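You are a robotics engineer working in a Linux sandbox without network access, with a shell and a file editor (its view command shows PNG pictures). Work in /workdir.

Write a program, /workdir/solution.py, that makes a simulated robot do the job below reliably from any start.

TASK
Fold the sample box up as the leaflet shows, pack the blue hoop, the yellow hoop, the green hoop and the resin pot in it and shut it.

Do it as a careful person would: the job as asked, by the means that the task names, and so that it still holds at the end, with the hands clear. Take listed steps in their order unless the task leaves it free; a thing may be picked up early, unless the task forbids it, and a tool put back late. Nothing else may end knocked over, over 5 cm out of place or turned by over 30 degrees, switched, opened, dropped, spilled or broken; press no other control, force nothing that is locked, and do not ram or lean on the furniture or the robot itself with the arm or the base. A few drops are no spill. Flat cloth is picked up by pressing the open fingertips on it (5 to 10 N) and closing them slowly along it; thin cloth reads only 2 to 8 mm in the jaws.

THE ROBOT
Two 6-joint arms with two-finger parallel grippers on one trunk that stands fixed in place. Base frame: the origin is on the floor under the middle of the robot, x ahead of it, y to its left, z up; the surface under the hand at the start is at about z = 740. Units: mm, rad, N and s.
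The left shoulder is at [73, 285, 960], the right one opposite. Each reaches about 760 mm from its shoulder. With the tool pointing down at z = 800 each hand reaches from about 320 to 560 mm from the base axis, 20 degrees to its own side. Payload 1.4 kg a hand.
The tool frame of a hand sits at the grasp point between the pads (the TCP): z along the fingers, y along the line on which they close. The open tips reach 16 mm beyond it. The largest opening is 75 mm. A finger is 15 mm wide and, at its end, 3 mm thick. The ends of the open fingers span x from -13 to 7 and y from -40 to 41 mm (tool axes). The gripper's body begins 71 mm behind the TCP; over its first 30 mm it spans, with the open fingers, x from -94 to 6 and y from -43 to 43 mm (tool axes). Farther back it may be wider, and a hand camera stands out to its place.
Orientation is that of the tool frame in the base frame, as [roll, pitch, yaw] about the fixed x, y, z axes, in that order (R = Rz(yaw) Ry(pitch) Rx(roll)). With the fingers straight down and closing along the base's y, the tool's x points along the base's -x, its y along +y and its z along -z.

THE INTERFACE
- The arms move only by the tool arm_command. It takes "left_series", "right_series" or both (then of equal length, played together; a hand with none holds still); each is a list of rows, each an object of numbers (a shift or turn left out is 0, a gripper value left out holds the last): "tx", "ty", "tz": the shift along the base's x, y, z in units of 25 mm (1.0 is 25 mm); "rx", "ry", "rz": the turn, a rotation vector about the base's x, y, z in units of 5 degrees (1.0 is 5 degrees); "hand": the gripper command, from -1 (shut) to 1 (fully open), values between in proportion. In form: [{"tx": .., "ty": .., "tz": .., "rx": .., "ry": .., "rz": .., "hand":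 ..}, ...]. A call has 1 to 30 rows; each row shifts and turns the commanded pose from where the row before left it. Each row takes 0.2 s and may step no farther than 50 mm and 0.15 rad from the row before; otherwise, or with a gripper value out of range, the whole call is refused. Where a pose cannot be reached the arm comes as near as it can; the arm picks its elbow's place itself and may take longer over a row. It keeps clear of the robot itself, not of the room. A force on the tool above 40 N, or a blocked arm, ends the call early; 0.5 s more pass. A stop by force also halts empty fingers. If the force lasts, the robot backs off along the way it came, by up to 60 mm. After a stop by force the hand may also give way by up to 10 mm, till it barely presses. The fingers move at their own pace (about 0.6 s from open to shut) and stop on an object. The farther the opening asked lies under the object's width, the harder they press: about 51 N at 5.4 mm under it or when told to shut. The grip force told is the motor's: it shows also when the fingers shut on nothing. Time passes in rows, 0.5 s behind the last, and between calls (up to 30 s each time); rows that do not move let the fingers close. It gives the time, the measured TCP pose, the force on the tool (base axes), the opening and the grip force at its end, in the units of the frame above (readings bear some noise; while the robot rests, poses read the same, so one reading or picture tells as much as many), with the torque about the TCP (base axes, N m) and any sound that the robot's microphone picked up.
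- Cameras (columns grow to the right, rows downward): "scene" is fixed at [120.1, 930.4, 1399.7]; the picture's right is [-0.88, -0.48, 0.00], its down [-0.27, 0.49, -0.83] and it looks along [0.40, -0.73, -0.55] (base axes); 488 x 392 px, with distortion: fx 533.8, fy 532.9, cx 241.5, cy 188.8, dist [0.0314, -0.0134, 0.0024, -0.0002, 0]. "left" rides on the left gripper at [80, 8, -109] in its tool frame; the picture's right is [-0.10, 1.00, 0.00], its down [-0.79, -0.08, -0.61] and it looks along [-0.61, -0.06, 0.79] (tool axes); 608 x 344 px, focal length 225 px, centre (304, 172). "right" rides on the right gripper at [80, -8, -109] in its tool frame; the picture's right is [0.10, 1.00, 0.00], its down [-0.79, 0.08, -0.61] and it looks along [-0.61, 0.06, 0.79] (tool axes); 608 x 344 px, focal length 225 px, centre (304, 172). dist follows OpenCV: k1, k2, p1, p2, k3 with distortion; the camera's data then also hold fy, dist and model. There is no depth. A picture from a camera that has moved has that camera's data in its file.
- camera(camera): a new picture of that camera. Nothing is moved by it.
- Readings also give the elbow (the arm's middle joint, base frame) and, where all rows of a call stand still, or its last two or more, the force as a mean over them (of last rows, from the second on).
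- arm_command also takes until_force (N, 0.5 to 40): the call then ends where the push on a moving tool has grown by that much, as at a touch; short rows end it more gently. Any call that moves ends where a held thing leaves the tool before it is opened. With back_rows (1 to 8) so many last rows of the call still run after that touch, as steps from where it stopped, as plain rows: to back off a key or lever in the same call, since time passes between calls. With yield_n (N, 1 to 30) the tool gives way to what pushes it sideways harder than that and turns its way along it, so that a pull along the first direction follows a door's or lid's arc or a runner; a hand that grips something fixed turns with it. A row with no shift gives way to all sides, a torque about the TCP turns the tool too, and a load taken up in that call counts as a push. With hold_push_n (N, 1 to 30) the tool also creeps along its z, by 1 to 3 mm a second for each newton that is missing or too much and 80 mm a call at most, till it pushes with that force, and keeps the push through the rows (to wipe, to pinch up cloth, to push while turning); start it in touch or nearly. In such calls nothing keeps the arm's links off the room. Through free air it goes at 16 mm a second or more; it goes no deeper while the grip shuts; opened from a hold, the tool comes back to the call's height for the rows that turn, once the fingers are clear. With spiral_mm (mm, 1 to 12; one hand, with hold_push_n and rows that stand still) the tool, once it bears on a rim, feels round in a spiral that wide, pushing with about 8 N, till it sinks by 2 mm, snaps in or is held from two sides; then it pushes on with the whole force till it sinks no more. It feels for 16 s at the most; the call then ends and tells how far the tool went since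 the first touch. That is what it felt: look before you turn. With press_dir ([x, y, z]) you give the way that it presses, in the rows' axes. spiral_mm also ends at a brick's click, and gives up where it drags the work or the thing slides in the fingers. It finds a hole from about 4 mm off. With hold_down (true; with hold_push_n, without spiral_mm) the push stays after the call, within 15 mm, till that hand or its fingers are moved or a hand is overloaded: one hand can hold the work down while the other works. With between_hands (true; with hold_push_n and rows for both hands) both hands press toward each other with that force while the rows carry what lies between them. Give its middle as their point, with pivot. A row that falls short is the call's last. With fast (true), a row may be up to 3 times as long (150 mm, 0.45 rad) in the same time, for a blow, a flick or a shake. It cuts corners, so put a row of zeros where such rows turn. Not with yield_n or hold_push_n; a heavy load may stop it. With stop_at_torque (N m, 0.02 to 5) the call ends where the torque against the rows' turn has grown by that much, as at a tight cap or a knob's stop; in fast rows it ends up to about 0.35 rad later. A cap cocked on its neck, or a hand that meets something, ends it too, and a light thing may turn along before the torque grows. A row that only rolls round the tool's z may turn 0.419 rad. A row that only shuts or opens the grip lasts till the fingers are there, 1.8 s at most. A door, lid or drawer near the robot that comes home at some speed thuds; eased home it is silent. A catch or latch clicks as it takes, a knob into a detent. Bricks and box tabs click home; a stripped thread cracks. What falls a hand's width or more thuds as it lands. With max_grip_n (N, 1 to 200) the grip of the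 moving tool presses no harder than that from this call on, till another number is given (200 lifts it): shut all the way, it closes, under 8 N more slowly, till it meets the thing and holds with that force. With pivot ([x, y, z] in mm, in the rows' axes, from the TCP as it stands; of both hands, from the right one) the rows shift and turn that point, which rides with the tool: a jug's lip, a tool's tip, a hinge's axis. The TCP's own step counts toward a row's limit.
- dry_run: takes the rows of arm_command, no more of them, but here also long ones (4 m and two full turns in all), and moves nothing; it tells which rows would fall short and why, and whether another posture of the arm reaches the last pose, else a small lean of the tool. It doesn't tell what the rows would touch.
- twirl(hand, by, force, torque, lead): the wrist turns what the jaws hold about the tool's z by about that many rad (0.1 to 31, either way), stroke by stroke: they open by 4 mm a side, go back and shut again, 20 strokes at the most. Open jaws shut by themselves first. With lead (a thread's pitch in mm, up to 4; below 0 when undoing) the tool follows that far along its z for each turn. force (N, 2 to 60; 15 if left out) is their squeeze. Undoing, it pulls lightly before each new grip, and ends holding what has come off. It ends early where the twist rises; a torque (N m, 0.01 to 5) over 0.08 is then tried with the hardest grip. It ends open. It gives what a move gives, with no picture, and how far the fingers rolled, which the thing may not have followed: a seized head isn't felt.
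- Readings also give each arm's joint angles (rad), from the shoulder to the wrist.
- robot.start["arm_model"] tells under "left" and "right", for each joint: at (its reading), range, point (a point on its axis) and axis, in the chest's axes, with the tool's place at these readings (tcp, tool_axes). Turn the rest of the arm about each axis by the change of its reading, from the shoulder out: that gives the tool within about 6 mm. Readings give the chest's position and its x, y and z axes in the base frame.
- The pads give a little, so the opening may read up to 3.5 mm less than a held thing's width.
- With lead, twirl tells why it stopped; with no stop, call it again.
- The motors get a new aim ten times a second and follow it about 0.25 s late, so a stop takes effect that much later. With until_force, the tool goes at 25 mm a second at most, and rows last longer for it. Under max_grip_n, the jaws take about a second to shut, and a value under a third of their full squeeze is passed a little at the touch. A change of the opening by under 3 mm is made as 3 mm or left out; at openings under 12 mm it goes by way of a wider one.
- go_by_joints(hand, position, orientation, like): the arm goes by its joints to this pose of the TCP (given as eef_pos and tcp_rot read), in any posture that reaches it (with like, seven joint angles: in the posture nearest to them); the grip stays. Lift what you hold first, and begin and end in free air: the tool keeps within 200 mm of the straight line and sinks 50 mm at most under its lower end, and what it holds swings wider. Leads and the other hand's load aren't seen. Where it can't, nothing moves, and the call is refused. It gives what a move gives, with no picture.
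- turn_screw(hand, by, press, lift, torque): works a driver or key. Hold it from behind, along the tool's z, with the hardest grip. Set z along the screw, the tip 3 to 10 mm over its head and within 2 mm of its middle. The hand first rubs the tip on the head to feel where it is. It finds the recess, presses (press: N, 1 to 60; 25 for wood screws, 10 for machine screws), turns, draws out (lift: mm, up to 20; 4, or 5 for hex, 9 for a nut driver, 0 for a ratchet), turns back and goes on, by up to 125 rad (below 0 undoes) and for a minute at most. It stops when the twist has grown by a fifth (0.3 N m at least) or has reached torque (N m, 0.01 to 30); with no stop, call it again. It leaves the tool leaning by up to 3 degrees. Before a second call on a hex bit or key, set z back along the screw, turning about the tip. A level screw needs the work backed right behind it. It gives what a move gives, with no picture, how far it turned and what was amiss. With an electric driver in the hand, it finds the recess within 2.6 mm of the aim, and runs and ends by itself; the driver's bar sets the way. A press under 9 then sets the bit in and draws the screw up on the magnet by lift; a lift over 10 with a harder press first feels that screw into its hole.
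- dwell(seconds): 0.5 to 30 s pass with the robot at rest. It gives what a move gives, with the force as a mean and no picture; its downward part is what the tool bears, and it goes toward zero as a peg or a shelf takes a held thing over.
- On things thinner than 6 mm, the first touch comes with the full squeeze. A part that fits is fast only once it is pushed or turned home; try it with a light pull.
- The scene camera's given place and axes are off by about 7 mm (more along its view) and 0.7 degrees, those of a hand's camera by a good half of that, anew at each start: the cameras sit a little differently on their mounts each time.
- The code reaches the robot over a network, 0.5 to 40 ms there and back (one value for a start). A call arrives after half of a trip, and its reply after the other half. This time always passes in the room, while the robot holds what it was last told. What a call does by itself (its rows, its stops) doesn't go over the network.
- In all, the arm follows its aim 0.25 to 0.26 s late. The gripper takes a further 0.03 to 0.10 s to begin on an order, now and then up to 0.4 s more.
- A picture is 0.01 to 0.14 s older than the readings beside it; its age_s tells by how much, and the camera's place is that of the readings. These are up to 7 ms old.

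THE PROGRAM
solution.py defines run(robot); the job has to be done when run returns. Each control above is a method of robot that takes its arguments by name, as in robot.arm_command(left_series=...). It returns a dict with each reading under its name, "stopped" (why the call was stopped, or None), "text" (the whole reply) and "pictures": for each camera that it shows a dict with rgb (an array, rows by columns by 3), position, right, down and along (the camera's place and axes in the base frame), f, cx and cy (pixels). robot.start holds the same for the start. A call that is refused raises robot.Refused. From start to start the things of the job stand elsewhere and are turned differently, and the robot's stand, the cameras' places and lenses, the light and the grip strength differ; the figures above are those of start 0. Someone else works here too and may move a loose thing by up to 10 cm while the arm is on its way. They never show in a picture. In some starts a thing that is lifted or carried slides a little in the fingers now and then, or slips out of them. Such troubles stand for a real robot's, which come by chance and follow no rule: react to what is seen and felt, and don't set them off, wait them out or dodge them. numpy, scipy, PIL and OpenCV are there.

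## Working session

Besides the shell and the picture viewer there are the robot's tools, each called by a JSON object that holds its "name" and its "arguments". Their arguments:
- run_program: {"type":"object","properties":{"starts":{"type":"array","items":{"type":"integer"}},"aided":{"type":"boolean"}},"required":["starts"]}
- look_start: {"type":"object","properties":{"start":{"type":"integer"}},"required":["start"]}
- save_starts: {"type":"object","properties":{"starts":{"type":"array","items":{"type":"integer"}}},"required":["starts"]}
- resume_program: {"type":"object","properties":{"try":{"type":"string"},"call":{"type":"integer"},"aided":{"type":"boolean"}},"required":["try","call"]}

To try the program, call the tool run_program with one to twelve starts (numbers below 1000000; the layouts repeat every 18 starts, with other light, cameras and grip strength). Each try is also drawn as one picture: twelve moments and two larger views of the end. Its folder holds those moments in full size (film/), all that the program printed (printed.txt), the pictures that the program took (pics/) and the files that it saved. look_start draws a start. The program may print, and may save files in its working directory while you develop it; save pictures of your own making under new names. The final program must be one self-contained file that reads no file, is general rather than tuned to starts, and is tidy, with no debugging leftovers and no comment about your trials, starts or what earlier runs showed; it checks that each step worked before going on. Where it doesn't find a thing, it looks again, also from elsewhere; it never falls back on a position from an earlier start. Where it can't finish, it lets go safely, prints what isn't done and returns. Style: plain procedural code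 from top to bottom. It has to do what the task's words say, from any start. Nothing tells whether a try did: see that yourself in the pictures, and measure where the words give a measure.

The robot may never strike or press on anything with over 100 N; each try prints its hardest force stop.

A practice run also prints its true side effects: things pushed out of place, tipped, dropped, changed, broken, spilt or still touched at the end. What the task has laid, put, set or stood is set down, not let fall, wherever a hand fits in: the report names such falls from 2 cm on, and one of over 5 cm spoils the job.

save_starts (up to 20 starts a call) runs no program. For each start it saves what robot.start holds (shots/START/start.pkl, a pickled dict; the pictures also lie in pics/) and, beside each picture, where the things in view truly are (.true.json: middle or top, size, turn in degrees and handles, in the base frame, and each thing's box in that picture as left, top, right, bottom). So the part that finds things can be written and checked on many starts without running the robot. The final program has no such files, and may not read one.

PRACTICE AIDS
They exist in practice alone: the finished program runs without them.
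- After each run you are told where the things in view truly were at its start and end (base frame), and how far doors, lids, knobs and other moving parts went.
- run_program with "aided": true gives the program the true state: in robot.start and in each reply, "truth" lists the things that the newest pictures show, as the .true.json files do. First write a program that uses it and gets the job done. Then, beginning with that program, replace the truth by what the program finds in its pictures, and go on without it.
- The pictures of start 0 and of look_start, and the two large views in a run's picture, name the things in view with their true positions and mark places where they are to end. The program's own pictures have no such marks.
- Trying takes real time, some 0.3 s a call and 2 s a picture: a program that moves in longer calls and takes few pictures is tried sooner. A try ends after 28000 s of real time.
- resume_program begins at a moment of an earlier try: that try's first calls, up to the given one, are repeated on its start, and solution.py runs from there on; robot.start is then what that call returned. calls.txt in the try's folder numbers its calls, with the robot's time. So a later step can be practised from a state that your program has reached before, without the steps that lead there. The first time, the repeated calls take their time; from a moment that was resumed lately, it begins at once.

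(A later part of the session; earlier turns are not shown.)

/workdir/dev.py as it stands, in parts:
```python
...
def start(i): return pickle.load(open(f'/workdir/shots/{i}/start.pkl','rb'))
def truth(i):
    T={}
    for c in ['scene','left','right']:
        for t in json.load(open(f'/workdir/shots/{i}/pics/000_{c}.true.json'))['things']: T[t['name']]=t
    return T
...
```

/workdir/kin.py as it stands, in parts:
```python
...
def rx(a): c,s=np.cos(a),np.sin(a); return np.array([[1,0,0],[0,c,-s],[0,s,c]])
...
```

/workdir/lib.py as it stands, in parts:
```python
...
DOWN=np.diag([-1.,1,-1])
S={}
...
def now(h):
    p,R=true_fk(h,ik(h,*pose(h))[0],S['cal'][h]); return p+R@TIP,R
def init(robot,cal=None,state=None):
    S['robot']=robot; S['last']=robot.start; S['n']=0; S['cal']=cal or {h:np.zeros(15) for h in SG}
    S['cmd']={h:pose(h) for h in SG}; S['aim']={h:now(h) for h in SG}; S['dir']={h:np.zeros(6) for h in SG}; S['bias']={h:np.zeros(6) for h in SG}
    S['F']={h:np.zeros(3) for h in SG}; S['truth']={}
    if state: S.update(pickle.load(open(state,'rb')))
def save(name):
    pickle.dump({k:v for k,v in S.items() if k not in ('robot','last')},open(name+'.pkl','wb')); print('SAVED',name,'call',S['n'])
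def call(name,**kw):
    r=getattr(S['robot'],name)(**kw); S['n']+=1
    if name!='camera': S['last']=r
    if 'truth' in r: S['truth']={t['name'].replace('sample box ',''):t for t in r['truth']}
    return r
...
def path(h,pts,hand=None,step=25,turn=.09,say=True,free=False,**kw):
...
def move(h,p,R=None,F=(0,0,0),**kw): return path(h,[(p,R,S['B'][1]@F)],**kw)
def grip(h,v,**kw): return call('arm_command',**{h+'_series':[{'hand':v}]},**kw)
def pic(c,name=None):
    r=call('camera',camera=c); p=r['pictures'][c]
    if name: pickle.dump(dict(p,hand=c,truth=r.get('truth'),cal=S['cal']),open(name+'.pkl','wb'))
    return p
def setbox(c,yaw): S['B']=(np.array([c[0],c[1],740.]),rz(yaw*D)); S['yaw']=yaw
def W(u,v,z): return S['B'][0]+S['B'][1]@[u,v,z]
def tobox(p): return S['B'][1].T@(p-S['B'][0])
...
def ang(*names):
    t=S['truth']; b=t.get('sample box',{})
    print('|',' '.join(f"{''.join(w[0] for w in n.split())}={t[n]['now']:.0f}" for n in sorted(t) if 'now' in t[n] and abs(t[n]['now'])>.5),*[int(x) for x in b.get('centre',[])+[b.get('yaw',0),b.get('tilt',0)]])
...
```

```bash
cd /workdir && ls && cat lib.py && cat solution.py && cat kin.py
```

```text
__pycache__
cal0.pkl
cal14.pkl
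dev.py
fits.pkl
half.txt
kin.py
lib.py
pics
runs
shots
show.py
solution.py
start0
t1.py
t2.py
t3.py
t4.py
t5.py
t6.py
t7.py
v
import numpy as np, pickle, cv2
from scipy.spatial.transform import Rotation as Rot
from kin import *
np.set_printoptions(precision=1,suppress=True,linewidth=200)
D=np.pi/180
DOWN=np.diag([-1.,1,-1])
S={}
TIP=np.array([2.5,0,16])
LAG=np.array([.03,.25,.17,.72,.75,.65])*D
def rv(R): return Rot.from_matrix(R).as_rotvec()
def ex(w): return Rot.from_rotvec(w).as_matrix()
def ortho(M): u,_,v=np.linalg.svd(M); return u@v
MR={'left':ortho(np.array([[-.097,.995,0],[-.787,-.077,-.612],[-.609,-.06,.791]]).T)}; MR['right']=MR['left']*[[-1,1,1],[1,-1,-1],[-1,1,1]]
MT={h:np.array([80,-7.8*SG[h],-109.2]) for h in SG}
def tool(yaw,tilt,roll=0): return rz(yaw*D)@ry(-tilt*D)@DOWN@rz(roll*D)
def pose(h,r=None):
    r=r or S['last']
    return np.array(r[h+'_eef_pos']),Rot.from_euler('xyz',r[h+'_tcp_rot']).as_matrix()
def sag(h,q):
    a=q[1]+q[2]; b=a+q[3]
    return D*np.array([0,0,-.7*np.sin(a-BEND),.75*np.sin(b)*np.sin(q[4]),-.3*np.cos(b)*np.cos(q[4])*-1,0])
def true_fk(h,q,c):
    p,R=fk(h,q+c[:6]*D+sag(h,q)); return p+c[6:9],R
def true_cam(h,q,c):
    p,R=true_fk(h,q,c); return p+R@(MT[h]+c[12:15]),R@ex(c[9:12]*D)@MR[h]
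def pic_q(h,p):
    R=ortho(np.array([p['right'],p['down'],p['along']]).T)@MR[h].T
    return ik(h,p['position']-R@MT[h],R)[0]
def want(h,tip,R):
    c=S['cal'][h]; q0=ik(h,np.array(tip)-R@TIP-c[6:9],R)[0]; q=q0-c[:6]*D
    return q-sag(h,q-sag(h,q))
def margin(q): return min((q-LO).min(),(HI-q).min(),q[2]-BEND-.05)
def now(h):
    p,R=true_fk(h,ik(h,*pose(h))[0],S['cal'][h]); return p+R@TIP,R
def init(robot,cal=None,state=None):
    S['robot']=robot; S['last']=robot.start; S['n']=0; S['cal']=cal or {h:np.zeros(15) for h in SG}
    S['cmd']={h:pose(h) for h in SG}; S['aim']={h:now(h) for h in SG}; S['dir']={h:np.zeros(6) for h in SG}; S['bias']={h:np.zeros(6) for h in SG}
    S['F']={h:np.zeros(3) for h in SG}; S['truth']={}
    if state: S.update(pickle.load(open(state,'rb')))
def save(name):
    pickle.dump({k:v for k,v in S.items() if k not in ('robot','last')},open(name+'.pkl','wb')); print('SAVED',name,'call',S['n'])
def call(name,**kw):
    r=getattr(S['robot'],name)(**kw); S['n']+=1
    if name!='camera': S['last']=r
    if 'truth' in r: S['truth']={t['name'].replace('sample box ',''):t for t in r['truth']}
    return r
KP=np.array([250,250,220,18,14,9.])
def plan(h,pts,step,turn):
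    p0,R0=S['aim'][h]; F0=S['F'][h]; out=[]
    for p,R,*F in pts:
        p=p0 if p is None else np.array(p,float); R=R0 if R is None else R; w=rv(R@R0.T); F=np.array(F[0],float) if F else np.zeros(3)
        n=int(max(np.linalg.norm(p-p0)/step,np.linalg.norm(w)/turn,np.linalg.norm(F-F0)/4))+1
        out+=[(p0+(p-p0)*k/n,ex(w*k/n)@R0,F0+(F-F0)*k/n) for k in range(1,n+1)]; p0,R0,F0=p,R,F
    return out
def rows(h,way):
    out=[]; q0=want(h,*S['aim'][h])
    for p,R,F in way:
        q=want(h,p,R)
        if margin(q)<0: print('UNREACHABLE',h,p,q.round(2))
        S['dir'][h]=np.clip(S['dir'][h]+(q-q0)/(.25*D),-1,1); q0=q
        give=jac(h,q,TIP)[:3].T@F/1000/KP if F.any() else 0
        P,Q=fk(h,q+LAG*S['dir'][h]+S['bias'][h]+give); P0,Q0=S['cmd'][h]
        out.append(dict(zip(['tx','ty','tz','rx','ry','rz'],map(float,np.r_[(P-P0)/25,rv(Q@Q0.T)/D/5]))))
        S['cmd'][h]=(P,Q); S['aim'][h]=(p,R); S['F'][h]=F
    return out
def after(h,r,say,free,reset):
    p,R=now(h); a=S['aim'][h]
    if say: print(S['n'],h[0],'aim',tobox(a[0]),'err',S['B'][1].T@(p-a[0]),'F',S['B'][1].T@r[h+'_wrist_force'],(r['stopped'] or '')[:75],end=' ')
    if r['stopped'] or reset: S['cmd'][h]=pose(h); S['aim'][h]=(p,R); S['dir'][h]=np.zeros(6); S['bias'][h]=np.zeros(6); S['F'][h]=np.zeros(3)
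    elif free: S['bias'][h]+=.7*(want(h,*a)-ik(h,*pose(h))[0])
def path(h,pts,hand=None,step=25,turn=.09,say=True,free=False,**kw):
    rs=rows(h,plan(h,pts,step,turn))
    if hand is not None: rs[0]['hand']=hand
    for i in range(0,len(rs),30):
        r=call('arm_command',**{h+'_series':rs[i:i+30]},**kw)
        if r['stopped']: break
    after(h,r,say,free,'hold_push_n' in kw)
    if say: ang()
    return r
def both(L,Rr,hands=(None,None),step=25,turn=.09,say=True,free=False,**kw):
    rs={}
    for h,pts,g in zip(SG,(L,Rr),hands):
        rs[h]=rows(h,plan(h,pts,step,turn))
        if g is not None: rs[h][0]['hand']=g
    n=max(map(len,rs.values()))
    for h in SG: rs[h]+=[{}]*(n-len(rs[h]))
    for i in range(0,n,30):
        r=call('arm_command',**{h+'_series':rs[h][i:i+30] for h in SG},**kw)
        if r['stopped']: break
    for h in SG: after(h,r,say,free,False)
    if say: ang()
    return r
def move(h,p,R=None,F=(0,0,0),**kw): return path(h,[(p,R,S['B'][1]@F)],**kw)
def grip(h,v,**kw): return call('arm_command',**{h+'_series':[{'hand':v}]},**kw)
def pic(c,name=None):
    r=call('camera',camera=c); p=r['pictures'][c]
    if name: pickle.dump(dict(p,hand=c,truth=r.get('truth'),cal=S['cal']),open(name+'.pkl','wb'))
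    return p
def setbox(c,yaw): S['B']=(np.array([c[0],c[1],740.]),rz(yaw*D)); S['yaw']=yaw
def W(u,v,z): return S['B'][0]+S['B'][1]@[u,v,z]
def tobox(p): return S['B'][1].T@(p-S['B'][0])
def T(yaw,tilt,roll=0): return tool(yaw+S['yaw'],tilt,roll)
def ang(*names):
    t=S['truth']; b=t.get('sample box',{})
    print('|',' '.join(f"{''.join(w[0] for w in n.split())}={t[n]['now']:.0f}" for n in sorted(t) if 'now' in t[n] and abs(t[n]['now'])>.5),*[int(x) for x in b.get('centre',[])+[b.get('yaw',0),b.get('tilt',0)]])
def jac(h,q,pt):
    """tip velocity and turn per joint"""
    p,R=fk(h,q); out=[]
    for e in np.eye(6)*1e-5:
        p1,R1=fk(h,q+e); out.append(np.r_[(p1+R1@pt-p-R@pt),rv(R1@R.T)]/1e-5)
    return np.array(out).T
import sys; sys.path.insert(0,'/workdir')
from lib import *
def run(robot):
    init(robot,pickle.load(open('/workdir/cal0.pkl','rb'))); setbox([375.2,17],9.8)
    call('arm_command',left_series=[{'hand':1}],right_series=[{'hand':-1}])
    R=S['B'][1]@rx(-10*D)@DOWN
    def fin(u,v,z,o,R=R): return W(u,v,z)-R@[0,o/2,0]
    move('left',fin(0,141,60,75),R,free=True)
    move('right',W(0,0,30),T(60,35),free=True)
    move('right',W(0,0,9),free=True)
    move('right',W(0,0,-3),until_force=3,step=3)
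    move('right',None,F=(0,0,-18))
    pic('scene'); 
    move('left',fin(0,141,8,75),free=True)
    move('left',fin(0,141,-3,75),until_force=3,step=3)
    p,R1=now('left'); z=tobox(p+R1@[0,37.5,0]); print(z)
    save('s0')
    o=75-2*(z[1]-135+1)
    grip('left',o/37.5-1); N=8
    move('left',None,F=(0,-N,0))
    for a in (2,4,7,10,15,20,30,45,60):
        n=np.array([0,-np.cos(a*D),-np.sin(a*D)]); t=np.array([0,-np.sin(a*D),np.cos(a*D)])
        move('left',fin(0,86.5+48.5*np.cos(a*D),1+48.5*np.sin(a*D),o),R,F=n*N+t*2,step=3)
    pic('left','l1'); pic('right','r1')
    move('left',None)
    move('left',fin(0,150,45,o))
    for k in range(2): call('dwell',seconds=5); ang()
import numpy as np
from scipy.spatial.transform import Rotation as Rot
LO=np.array([-2.583,-1.536,0.035,-1.536,0.035,-2.059]); HI=np.array([3.019,2.059,3.054,1.536,3.107,2.059])
def rx(a): c,s=np.cos(a),np.sin(a); return np.array([[1,0,0],[0,c,-s],[0,s,c]])
def ry(a): c,s=np.cos(a),np.sin(a); return np.array([[c,0,s],[0,1,0],[-s,0,c]])
def rz(a): c,s=np.cos(a),np.sin(a); return np.array([[c,-s,0],[s,c,0],[0,0,1]])
SG={'left':-1,'right':1}
FORE=np.hypot(245,60); BEND=np.arctan2(60,245)
def fk(h,q,full=False):
    g=SG[h]; b=np.array([60,-300*g,960.]); A=rz(g*q[0])
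    s=b+A@[20,0,0]; e=s+A@ry(q[1])@[0,0,264]; w=e+A@ry(q[1]+q[2]-BEND)@[0,0,FORE]
    B=A@ry(q[1]+q[2]+q[3]); c=w+B@[0,0,74]
    R=B@rx(g*(q[4]-np.pi/2))@rz(g*q[5])
    p=c+R@[44,0,166.4]
    return (p,R,(s,e,w,c)) if full else (p,R)
def ik(h,p,R):
    g=SG[h]; c=np.asarray(p)-R@[44,0,166.4]-[60,-300*g,960.]
    a=np.arctan2(c[1],c[0]); M=rz(-a)@R; z=M[:,2]
    pit=np.arctan2(z[0],z[2])%(2*np.pi); b=-np.arcsin(np.clip(z[1],-1,1))
    N=rx(-b)@ry(-pit)@M
    r=np.hypot(c[0],c[1])-20-74*np.sin(pit); zz=c[2]-74*np.cos(pit); d=np.hypot(r,zz)
    k=(d*d-264**2-FORE**2)/(2*264*FORE); e=np.arccos(np.clip(k,-1,1))
    q2=np.arctan2(r,zz)-np.arctan2(FORE*np.sin(e),264+FORE*np.cos(e)); q3=e+BEND
    q=np.array([g*a,q2,q3,pit-q2-q3,np.pi/2+g*b,g*np.arctan2(N[1,0],N[0,0])])
    return q,min((q-LO).min(),(HI-q).min(),(264+FORE-d)/100)
if __name__=='__main__':
    from dev import *
    for i in (0,1,8,16):
        s=start(i)
        for h in SG:
            q=np.delete(s[h+'_joint angles'],2); p,R=fk(h,q); R0=Rot.from_euler('xyz',s[h+'_tcp_rot'])
            print(h,(p-s[h+'_eef_pos']).round(1),np.degrees((Rot.from_matrix(R)*R0.inv()).as_rotvec()).round(2),(ik(h,p,R)[0]-q).round(4))
    print(fk('left',[0.257, 0.483, 1.339, 1.307, 1.58, 0.274]),Rot.from_euler('xyz',[3.136, 0.014, -3.124]).as_matrix())
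```

View /workdir/start0/pics/000_scene.png

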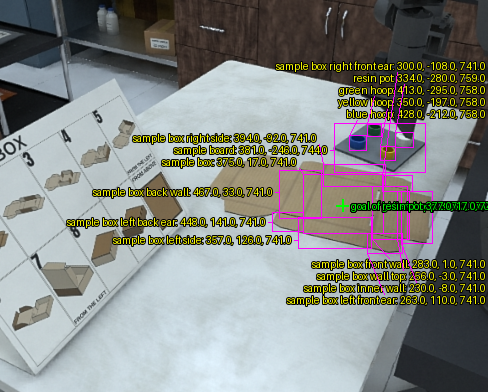

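```bash
cd /workdir && cat > solution.py <<'E'
import sys; sys.path.insert(0,'/workdir')
from lib import *
def run(robot):
    init(robot,pickle.load(open('/workdir/cal0.pkl','rb'))); setbox([375.2,17],9.8)
    h='left'; o=62
    call('arm_command',left_series=[{'hand':o/37.5-1}])
    def R(a): return S['B'][1]@rx(a*D)@DOWN
    def inner(v,z,a,o): return W(0,v,z)+R(a)@[0,o/2,0]
    move(h,inner(77,60,-3.5,o),R(-3.5),free=True)
    move(h,inner(77,10,-3.5,o),free=True)
    move(h,inner(77,-2,-3.5,o),until_force=3,step=3)
    move(h,None,F=(0,0,-12))
    pic('left','l0')
    save('s0')
    for o in (56,52):
        r=grip(h,o/37.5-1); print(r['left_opening'],r['left_grip_force']); ang()
    p,R1=now(h); q=tobox(p-R1@[0,o/2,0]); print(q)
    z=tobox(S['aim'][h][0]-S['aim'][h][1]@[0,o/2,0])[2]
    for a in (0,3,6,10,15,20,30,40):
        r=move(h,inner(q[1],z,a,o),R(a),F=(0,0,-12),step=3); print(r['left_opening'],r['left_grip_force'])
    pic('left','l1'); pic('scene','s1')
    grip(h,1); ang()
    move(h,inner(q[1],40,40,o))
    for k in range(2): call('dwell',seconds=5); ang()
E
```

```text
(no output)
```

{"name": "run_program", "arguments": {"starts": [0], "aided": true}}

```text
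start 0: the program ran to its end; ended at 28 s after 22 calls; force stops 0; side effects: sample box is still touched; picture: runs/011_start0/film.png
truly, at the start (base frame, mm): sample box middle [375.0, 17.0, 741.0], turned -80.0 degrees; blue hoop middle [428.0, -212.0, 758.0], turned 169.0 degrees; sample box inside top [377.0, 17.0, 743.0], turned -80.0 degrees; yellow hoop middle [350.0, -197.0, 758.0], turned 169.0 degrees; green hoop middle [413.0, -295.0, 758.0], turned 169.0 degrees; resin pot middle [334.0, -280.0, 759.0], turned 169.0 degrees; sample box front wall middle [283.0, 1.0, 741.0], turned to -0.0 degrees (shut 90.0, open 0.0); sample box wall top middle [256.0, -3.0, 741.0], turned to -0.0 degrees (shut 90.0, open 0.0); sample box inner wall middle [230.0, -8.0, 741.0], turned to -0.0 degrees (shut 90.0, open 0.0); sample box left front ear middle [263.0, 110.0, 741.0], turned to -0.0 degrees (shut 90.0, open 0.0); sample box right front ear middle [300.0, -108.0, 741.0], turned to -0.0 degrees (shut 90.0, open 0.0); sample board middle [381.0, -246.0, 744.0], turned 169.0 degrees; sample box left side middle [357.0, 126.0, 741.0], turned to 0.0 degrees (shut 90.0, open 0.0); sample box right side middle [394.0, -92.0, 741.0], turned to 0.0 degrees (shut 90.0, open 0.0); sample box back wall middle [467.0, 33.0, 741.0], turned to -0.0 degrees (shut 90.0, open 0.0); sample box left back ear middle [448.0, 141.0, 741.0], turned to 0.0 degrees (shut 90.0, open 0.0)
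truly, at the end (base frame, mm): sample box middle [375.0, 18.0, 741.0], turned -80.0 degrees; blue hoop middle [428.0, -212.0, 758.0], turned 169.0 degrees; sample box inside top [376.0, 18.0, 743.0], turned -80.0 degrees; yellow hoop middle [350.0, -197.0, 758.0], turned 169.0 degrees; green hoop middle [413.0, -295.0, 758.0], turned 169.0 degrees; resin pot middle [334.0, -280.0, 759.0], turned 169.0 degrees; sample box left side middle [356.0, 127.0, 742.0], turned to 1.0 degrees (shut 90.0, open 0.0); sample box left back ear middle [448.0, 142.0, 742.0], turned to 0.0 degrees (shut 90.0, open 0.0); sample box left front ear middle [263.0, 111.0, 742.0], turned to 0.0 degrees (shut 90.0, open 0.0); sample box back wall middle [467.0, 34.0, 742.0], turned to 0.0 degrees (shut 90.0, open 0.0); sample box front wall middle [283.0, 3.0, 742.0], turned to 0.0 degrees (shut 90.0, open 0.0); sample box wall top middle [256.0, -2.0, 742.0], turned to -0.0 degrees (shut 90.0, open 0.0); sample box left lid wing middle [540.0, 147.0, 742.0], turned to 0.0 degrees (shut 90.0, open 0.0); sample box inner wall middle [229.0, -6.0, 742.0], turned to -0.0 degrees (shut 90.0, open 0.0); sample box lid middle [554.0, 48.0, 742.0], turned to -0.0 degrees (shut 90.0, open 0.0); sample box right side middle [393.0, -91.0, 742.0], turned to -0.0 degrees (shut 90.0, open 0.0)
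truly, parts that move: sample box front wall turns from 90 (shut) to 0 (open) degrees: -0 at the start, -0 to -0 on the way, 0 at the end; sample box wall top turns from 90 (shut) to 0 (open) degrees: -0 at the start, -0 to -0 on the way, -0 at the end; sample box inner wall turns from 90 (shut) to 0 (open) degrees: -0 at the start, -0 to -0 on the way, -0 at the end; sample box left front ear turns from 90 (shut) to 0 (open) degrees: -0 at the start, -0 to -0 on the way, 0 at the end; sample box right front ear turns from 90 (shut) to 0 (open) degrees: -0 at the start, -0 to -0 on the way, -0 at the end; sample box left side turns from 90 (shut) to 0 (open) degrees: 0 at the start, 0 to 2.2 on the way, 1 at the end; sample box right side turns from 90 (shut) to 0 (open) degrees: 0 at the start, 0 to 0 on the way, -0 at the end; sample box back wall turns from 90 (shut) to 0 (open) degrees: -0 at the start, -0 to -0 on the way, 0 at the end
2 l aim [  0.  107.9  58.1] err [-1.3  0.2 -1.4] F [-0.2 -0.6  0. ]  |  375 17 741 -80 0
3 l aim [  0.  107.9   8.1] err [-0.3 -0.1  1. ] F [-0.3 -0.4  0.6]  |  375 17 741 -80 0
4 l aim [  0.  107.9  -3.9] err [ 0.8 -1.2  6. ] F [-0.8 -1.4  1.9] stopped in row 5 (left hand): the force on the tool changed by as much as w |  375 17 741 -80 0
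5 l aim [  0.8 106.7   2.1] err [ 0.1  1.4 -1.2] F [ 1.3 -0.4 12.6]  |  375 17 741 -80 0
SAVED s0 call 6
55.6 0.0
|  375 17 741 -80 0
52.0 1.5
|  375 18 741 -80 0
[-0.4 85.1  1.7]
9 l aim [ -0.  111.1   3.9] err [-0.3  0.1 -2.9] F [ 0.4  2.5 11.9]  | ls=2 375 18 741 -80 0
52.0 0.4
10 l aim [  0.  111.    5.3] err [-0.1  0.  -2.9] F [-0.7  1.7 11.6]  | ls=1 375 18 741 -80 0
51.6 0.0
11 l aim [ -0.  110.9   6.7] err [ 0.1 -0.4 -2.6] F [-0.2  1.2 12. ]  | ls=1 375 18 741 -80 0
51.6 0.0
12 l aim [ -0.  110.7   8.5] err [ 0.1 -0.7 -2.5] F [ 0.8  1.5 13.9]  | ls=1 375 18 741 -80 0
51.4 0.0
13 l aim [ -0.  110.2  10.7] err [ 0.5 -1.2 -2.4] F [-0.1  1.2 13.3]  | ls=1 375 18 741 -80 0
51.2 0.1
14 l aim [ -0.  109.5  12.8] err [ 0.4 -1.8 -2.7] F [-0.   1.7 12.8]  | ls=1 375 18 741 -80 0
51.2 0.0
15 l aim [  0.  107.6  16.9] err [ 0.8 -1.8 -2.7] F [-0.6  0.3 13.7]  | ls=1 375 18 741 -80 0
51.2 0.1
UNREACHABLE left [357.3 120.5 760.7] [0.7 1.3 0.8 1.6 2.  1. ]
16 l aim [  0.  105.   20.7] err [ 0.8 -2.2 -3. ] F [ 1.  -1.1 14. ]  | ls=1 375 18 741 -80 0
51.0 0.1
| ls=1 375 18 741 -80 0
UNREACHABLE left [357.3 120.5 769.7] [0.7 1.2 0.8 1.6 2.  1. ]
UNREACHABLE left [357.3 120.5 778.7] [0.7 1.2 0.8 1.7 2.  1. ]
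UNREACHABLE left [357.3 120.5 787.7] [0.7 1.2 0.8 1.7 2.  1. ]
UNREACHABLE left [357.3 120.5 796.7] [0.7 1.2 0.8 1.7 2.  1. ]
20 l aim [  0.  105.   56.7] err [  0.1   5.2 -29.7] F [0.8 2.3 8.4]  | ls=1 375 18 741 -80 0
| ls=1 375 18 741 -80 0
| ls=1 375 18 741 -80 0
```

```bash
cd /workdir && cat > solution.py <<'E'
import sys; sys.path.insert(0,'/workdir')
from lib import *
def run(robot):
    init(robot,state='/workdir/runs/011_start0/s0.pkl')
    h='left'; o=62
    def R(a): return S['B'][1]@rx(a*D)@DOWN
    def inner(v,z,a,o): return W(0,v,z)+R(a)@[0,o/2,0]
    P=20
    move(h,None,F=(0,0,-P))
    r=grip(h,-1,max_grip_n=10); print(r['left_opening'],r['left_grip_force']); ang()
    o=r['left_opening']
    p,R1=now(h); q=tobox(p-R1@[0,o/2,0]); print(q,tobox(p+R1@[0,o/2,0]))
    z=tobox(S['aim'][h][0]-S['aim'][h][1]@[0,o/2,0])[2]-1
    for a in (-2.5,-1.5,0,3,6,10,15,20,30):
        r=move(h,inner(q[1],z,a,o),R(a),F=(0,0,-P),step=3); print(r['left_opening'],r['left_grip_force'])
    pic('left','l1'); pic('scene','s1')
    grip(h,1); ang()
    move(h,inner(q[1],30,0,o),R(0))
    for k in range(2): call('dwell',seconds=5); ang()
E
```

```text
(no output)
```

{"name": "resume_program", "arguments": {"try": "011_start0", "call": 6, "aided": true}}

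```text
start 0: the program ran to its end; ended at 36 s after 17 calls; force stops 0; side effects: none; picture: runs/012_start0/film.png
truly, at the start (base frame, mm): sample box middle [375.0, 17.0, 741.0], turned -80.0 degrees; blue hoop middle [428.0, -212.0, 758.0], turned 169.0 degrees; sample box inside top [377.0, 17.0, 743.0], turned -80.0 degrees; yellow hoop middle [350.0, -197.0, 758.0], turned 169.0 degrees; green hoop middle [413.0, -295.0, 758.0], turned 169.0 degrees; resin pot middle [334.0, -280.0, 759.0], turned 169.0 degrees; sample box front wall middle [283.0, 1.0, 741.0], turned to -0.0 degrees (shut 90.0, open 0.0); sample box wall top middle [256.0, -3.0, 741.0], turned to -0.0 degrees (shut 90.0, open 0.0); sample box inner wall middle [230.0, -8.0, 741.0], turned to -0.0 degrees (shut 90.0, open 0.0); sample box left front ear middle [263.0, 110.0, 741.0], turned to -0.0 degrees (shut 90.0, open 0.0); sample box right front ear middle [300.0, -108.0, 741.0], turned to -0.0 degrees (shut 90.0, open 0.0); sample board middle [381.0, -246.0, 744.0], turned 169.0 degrees; sample box left side middle [357.0, 126.0, 741.0], turned to 0.0 degrees (shut 90.0, open 0.0); sample box right side middle [394.0, -92.0, 741.0], turned to 0.0 degrees (shut 90.0, open 0.0); sample box back wall middle [467.0, 33.0, 741.0], turned to -0.0 degrees (shut 90.0, open 0.0); sample box left back ear middle [448.0, 141.0, 741.0], turned to 0.0 degrees (shut 90.0, open 0.0)
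truly, at the end (base frame, mm): sample box middle [375.0, 17.0, 741.0], turned -80.0 degrees; blue hoop middle [428.0, -212.0, 758.0], turned 169.0 degrees; sample box inside top [377.0, 17.0, 743.0], turned -80.0 degrees; yellow hoop middle [350.0, -197.0, 758.0], turned 169.0 degrees; green hoop middle [413.0, -295.0, 758.0], turned 169.0 degrees; resin pot middle [334.0, -280.0, 759.0], turned 169.0 degrees; sample box left side middle [356.0, 125.0, 747.0], turned to 12.0 degrees (shut 90.0, open 0.0); sample box left back ear middle [448.0, 141.0, 746.0], turned to 0.0 degrees (shut 90.0, open 0.0); sample box left front ear middle [263.0, 109.0, 746.0], turned to 0.0 degrees (shut 90.0, open 0.0); sample box back wall middle [467.0, 32.0, 742.0], turned to -0.0 degrees (shut 90.0, open 0.0); sample box front wall middle [283.0, 1.0, 742.0], turned to 0.0 degrees (shut 90.0, open 0.0); sample box wall top middle [256.0, -4.0, 742.0], turned to -0.0 degrees (shut 90.0, open 0.0); sample box left lid wing middle [539.0, 147.0, 742.0], turned to 0.0 degrees (shut 90.0, open 0.0); sample box inner wall middle [230.0, -9.0, 742.0], turned to -0.0 degrees (shut 90.0, open 0.0); sample box lid middle [554.0, 47.0, 741.0], turned to -0.0 degrees (shut 90.0, open 0.0); sample box right side middle [394.0, -93.0, 741.0], turned to -0.0 degrees (shut 90.0, open 0.0)
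truly, parts that move: sample box front wall turns from 90 (shut) to 0 (open) degrees: -0 at the start, -0 to -0 on the way, 0 at the end; sample box wall top turns from 90 (shut) to 0 (open) degrees: -0 at the start, -0 to -0 on the way, -0 at the end; sample box inner wall turns from 90 (shut) to 0 (open) degrees: -0 at the start, -0 to -0 on the way, -0 at the end; sample box left front ear turns from 90 (shut) to 0 (open) degrees: -0 at the start, -0 to -0 on the way, 0 at the end; sample box right front ear turns from 90 (shut) to 0 (open) degrees: -0 at the start, -0 to -0 on the way, -0 at the end; sample box left side turns from 90 (shut) to 0 (open) degrees: 0 at the start, 0 to 35 on the way, 12 at the end; sample box right side turns from 90 (shut) to 0 (open) degrees: 0 at the start, 0 to 0 on the way, -0 at the end; sample box back wall turns from 90 (shut) to 0 (open) degrees: -0 at the start, -0 to -0 on the way, -0 at the end
7 l aim [  0.8 106.7   2.1] err [-1.5  2.6 -2.9] F [ 1.3 -1.9 23.9]  |  375 17 741 -80 0
51.2 8.3
|  375 19 741 -80 0
[-0.7 86.7  0.3] [ -0.2 137.8  -2.2]
9 l aim [ -0.  112.2   1.8] err [-0.3  0.5 -2.8] F [ 1.3 -0.4 24.1]  |  375 19 741 -80 0
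51.2 8.6
10 l aim [ -0.  112.3   2.2] err [-0.5  0.2 -3.1] F [ 1.4  3.2 24.1]  |  375 19 741 -80 0
51.0 7.9
11 l aim [ -0.  112.3   2.9] err [-0.5 -0.3 -3.3] F [ 2.7  4.2 25. ]  | ls=2 375 19 741 -80 0
51.0 7.2
12 l aim [ -0.  112.2   4.2] err [-0.3 -0.7 -2.9] F [ 1.   3.7 23.7]  | ls=5 375 19 741 -80 0
50.8 6.9
13 l aim [ -0.  112.1   5.6] err [-0.2 -1.  -3.2] F [ 1.9  3.2 24.1]  | ls=8 375 19 741 -80 0
50.8 6.4
14 l aim [ -0.  111.9   7.4] err [-0.1 -1.1 -2.7] F [ 3.2  2.4 26.3]  | ls=13 375 19 741 -80 0
50.4 10.4
15 l aim [ -0.  111.4   9.5] err [ 0.2 -1.7 -3. ] F [ 1.8  2.1 24.6]  | ls=18 375 19 741 -81 0
50.2 9.3
16 l aim [ -0.  110.7  11.7] err [ 0.4 -2.  -3.2] F [ 1.6  0.9 23.7]  | ls=24 375 19 741 -80 0
49.8 7.8
17 l aim [ -0.  108.8  15.7] err [ 0.1 -3.1 -3.2] F [ 1.5 -0.5 24.8]  | ls=35 375 19 741 -80 0
49.2 8.7
| ls=12 375 19 741 -80 0
21 l aim [ -0.  112.3  30. ] err [-0.6  1.7 -1. ] F [ 1.4 -0.7 -0.9]  | ls=12 375 17 741 -80 0
| ls=12 375 17 741 -80 0
| ls=12 375 17 741 -80 0
```

```bash
cd /workdir
cat dev.py; python3 - <<'E'
import sys; sys.path.insert(0,'/workdir')
from dev import *
import numpy as np
for i in range(18):
    t=truth(i)
    if i==0: print(list(t) if isinstance(t,dict) else t[:2])
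    s=start(i)
    def g(n):
        x=t.get(n)
        return None if x is None else (np.round(x.get('centre',x.get('top'))[:2]).astype(int).tolist(),round(x.get('yaw',0)))
    b=g('sample box')
    print(i,b[0],b[1]+90,'board',g('sample board'),[g(n)[0] if g(n) else None for n in ('blue hoop','yellow hoop','green hoop','resin pot')],np.round(s['chest position']))
E
```

```text
import numpy as np, cv2, pickle, json
from scipy.spatial.transform import Rotation as Rot
def ray(p,uv):
    uv=np.atleast_2d(np.array(uv,float))
    K=np.array([[p['f'],0,p['cx']],[0,p.get('fy',p['f']),p['cy']],[0,0,1]])
    n=cv2.undistortPoints(uv[:,None],K,np.array(p.get('dist',np.zeros(5)),float))[:,0]
    return n[:,:1]*np.array(p['right'])+n[:,1:]*np.array(p['down'])+np.array(p['along'])
def hit(p,uv,z=740):
    r=ray(p,uv); o=np.array(p['position'])
    return o+r*((z-o[2])/r[:,2:3])
def start(i): return pickle.load(open(f'/workdir/shots/{i}/start.pkl','rb'))
def truth(i):
    T={}
    for c in ['scene','left','right']:
        for t in json.load(open(f'/workdir/shots/{i}/pics/000_{c}.true.json'))['things']: T[t['name']]=t
    return T
def topview(p,x0,x1,y0,y1,s,z=740):
    X,Y=np.meshgrid(np.arange(x1,x0,-s),np.arange(y1,y0,-s),indexing='ij')
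    P=np.stack([X,Y,np.full_like(X,z)],-1).reshape(-1,3)-np.array(p['position'])
    C=P@np.array([p['right'],p['down'],p['along']]).T
    n=C[:,:2]/C[:,2:]
    k=np.array(p.get('dist',np.zeros(5)));r2=(n**2).sum(1,keepdims=True)
    x,y=n[:,:1],n[:,1:]
    n=n*(1+k[0]*r2+k[1]*r2**2)+np.hstack([2*k[2]*x*y+k[3]*(r2+2*x*x),k[2]*(r2+2*y*y)+2*k[3]*x*y])
    u=(n[:,0]*p['f']+p['cx']);v=(n[:,1]*p.get('fy',p['f'])+p['cy'])
    u[C[:,2]<=0]=-9
    return cv2.remap(p['rgb'],u.reshape(X.shape).astype('f4'),v.reshape(X.shape).astype('f4'),cv2.INTER_CUBIC)
['sample box', 'blue hoop', 'sample box inside', 'yellow hoop', 'green hoop', 'resin pot', 'sample box front wall', 'sample box wall top', 'sample box inner wall', 'sample box left front ear', 'sample box right front ear', 'sample board', 'sample box left side', 'sample box right side', 'sample box back wall', 'sample box left back ear']
0 [375, 17] 10 board ([381, -246], 169) [[428, -212], [350, -197], [413, -295], [334, -280]] [ -0.   0. 960.]
1 [420, 187] -6 board None [[488, -95], [455, -168], [564, -130], [531, -202]] [ -0.   0. 960.]
2 [311, 146] -2 board ([272, -108], -1) [[232, -150], [312, -151], [233, -66], [313, -67]] [ -0.  -0. 960.]
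3 [456, 174] 13 board ([477, -133], -64) [[422, -115], [457, -187], [498, -78], [533, -150]] [  0.   0. 960.]
4 [332, 39] -5 board ([398, -266], 150) [[453, -250], [384, -210], [411, -323], [342, -282]] [ -0.   0. 960.]
5 [360, 105] -37 board ([393, -204], -128) [[384, -147], [335, -210], [450, -198], [401, -261]] [ -0.  -0. 960.]
6 [258, 192] 4 board None [[388, -141], [381, -62], [304, -148], [297, -69]] [ -0.   0. 960.]
7 [411, 194] 15 board ([423, -158], -172) [[457, -110], [377, -122], [469, -194], [389, -205]] [  0.   0. 960.]
8 [473, 239] 0 board None [[511, -202], [587, -178], [486, -122], [562, -98]] [ -0.   0. 960.]
9 [417, 118] -6 board None [[447, -202], [526, -185], [430, -120], [508, -103]] [  0.  -0. 960.]
10 [343, 108] -3 board ([340, -183], 99) [[388, -216], [375, -137], [305, -229], [292, -150]] [  0.  -0. 960.]
11 [323, 63] 14 board ([292, -243], -160) [[315, -189], [239, -217], [344, -268], [268, -296]] [ -0.   0. 960.]
12 [316, 181] 13 board ([327, -152], 30) [[313, -209], [382, -168], [271, -136], [340, -96]] [ -0.  -0. 960.]
13 [451, 137] 7 board ([397, -114], -68) [[343, -93], [373, -167], [421, -61], [451, -136]] [ -0.   0. 960.]
14 [459, 78] -2 board ([393, -197], -43) [[335, -201], [394, -255], [392, -139], [451, -194]] [ -0.  -0. 960.]
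15 [352, 97] 7 board ([337, -176], -142) [[343, -118], [280, -167], [394, -184], [331, -234]] [ -0.   0. 960.]
16 [495, 138] 9 board None [[473, -126], [438, -198], [548, -163], [513, -235]] [  0.  -0. 960.]
17 [396, 63] 12 board ([400, -258], -38) [[343, -266], [405, -316], [395, -200], [457, -250]] [ -0.  -0. 960.]
```

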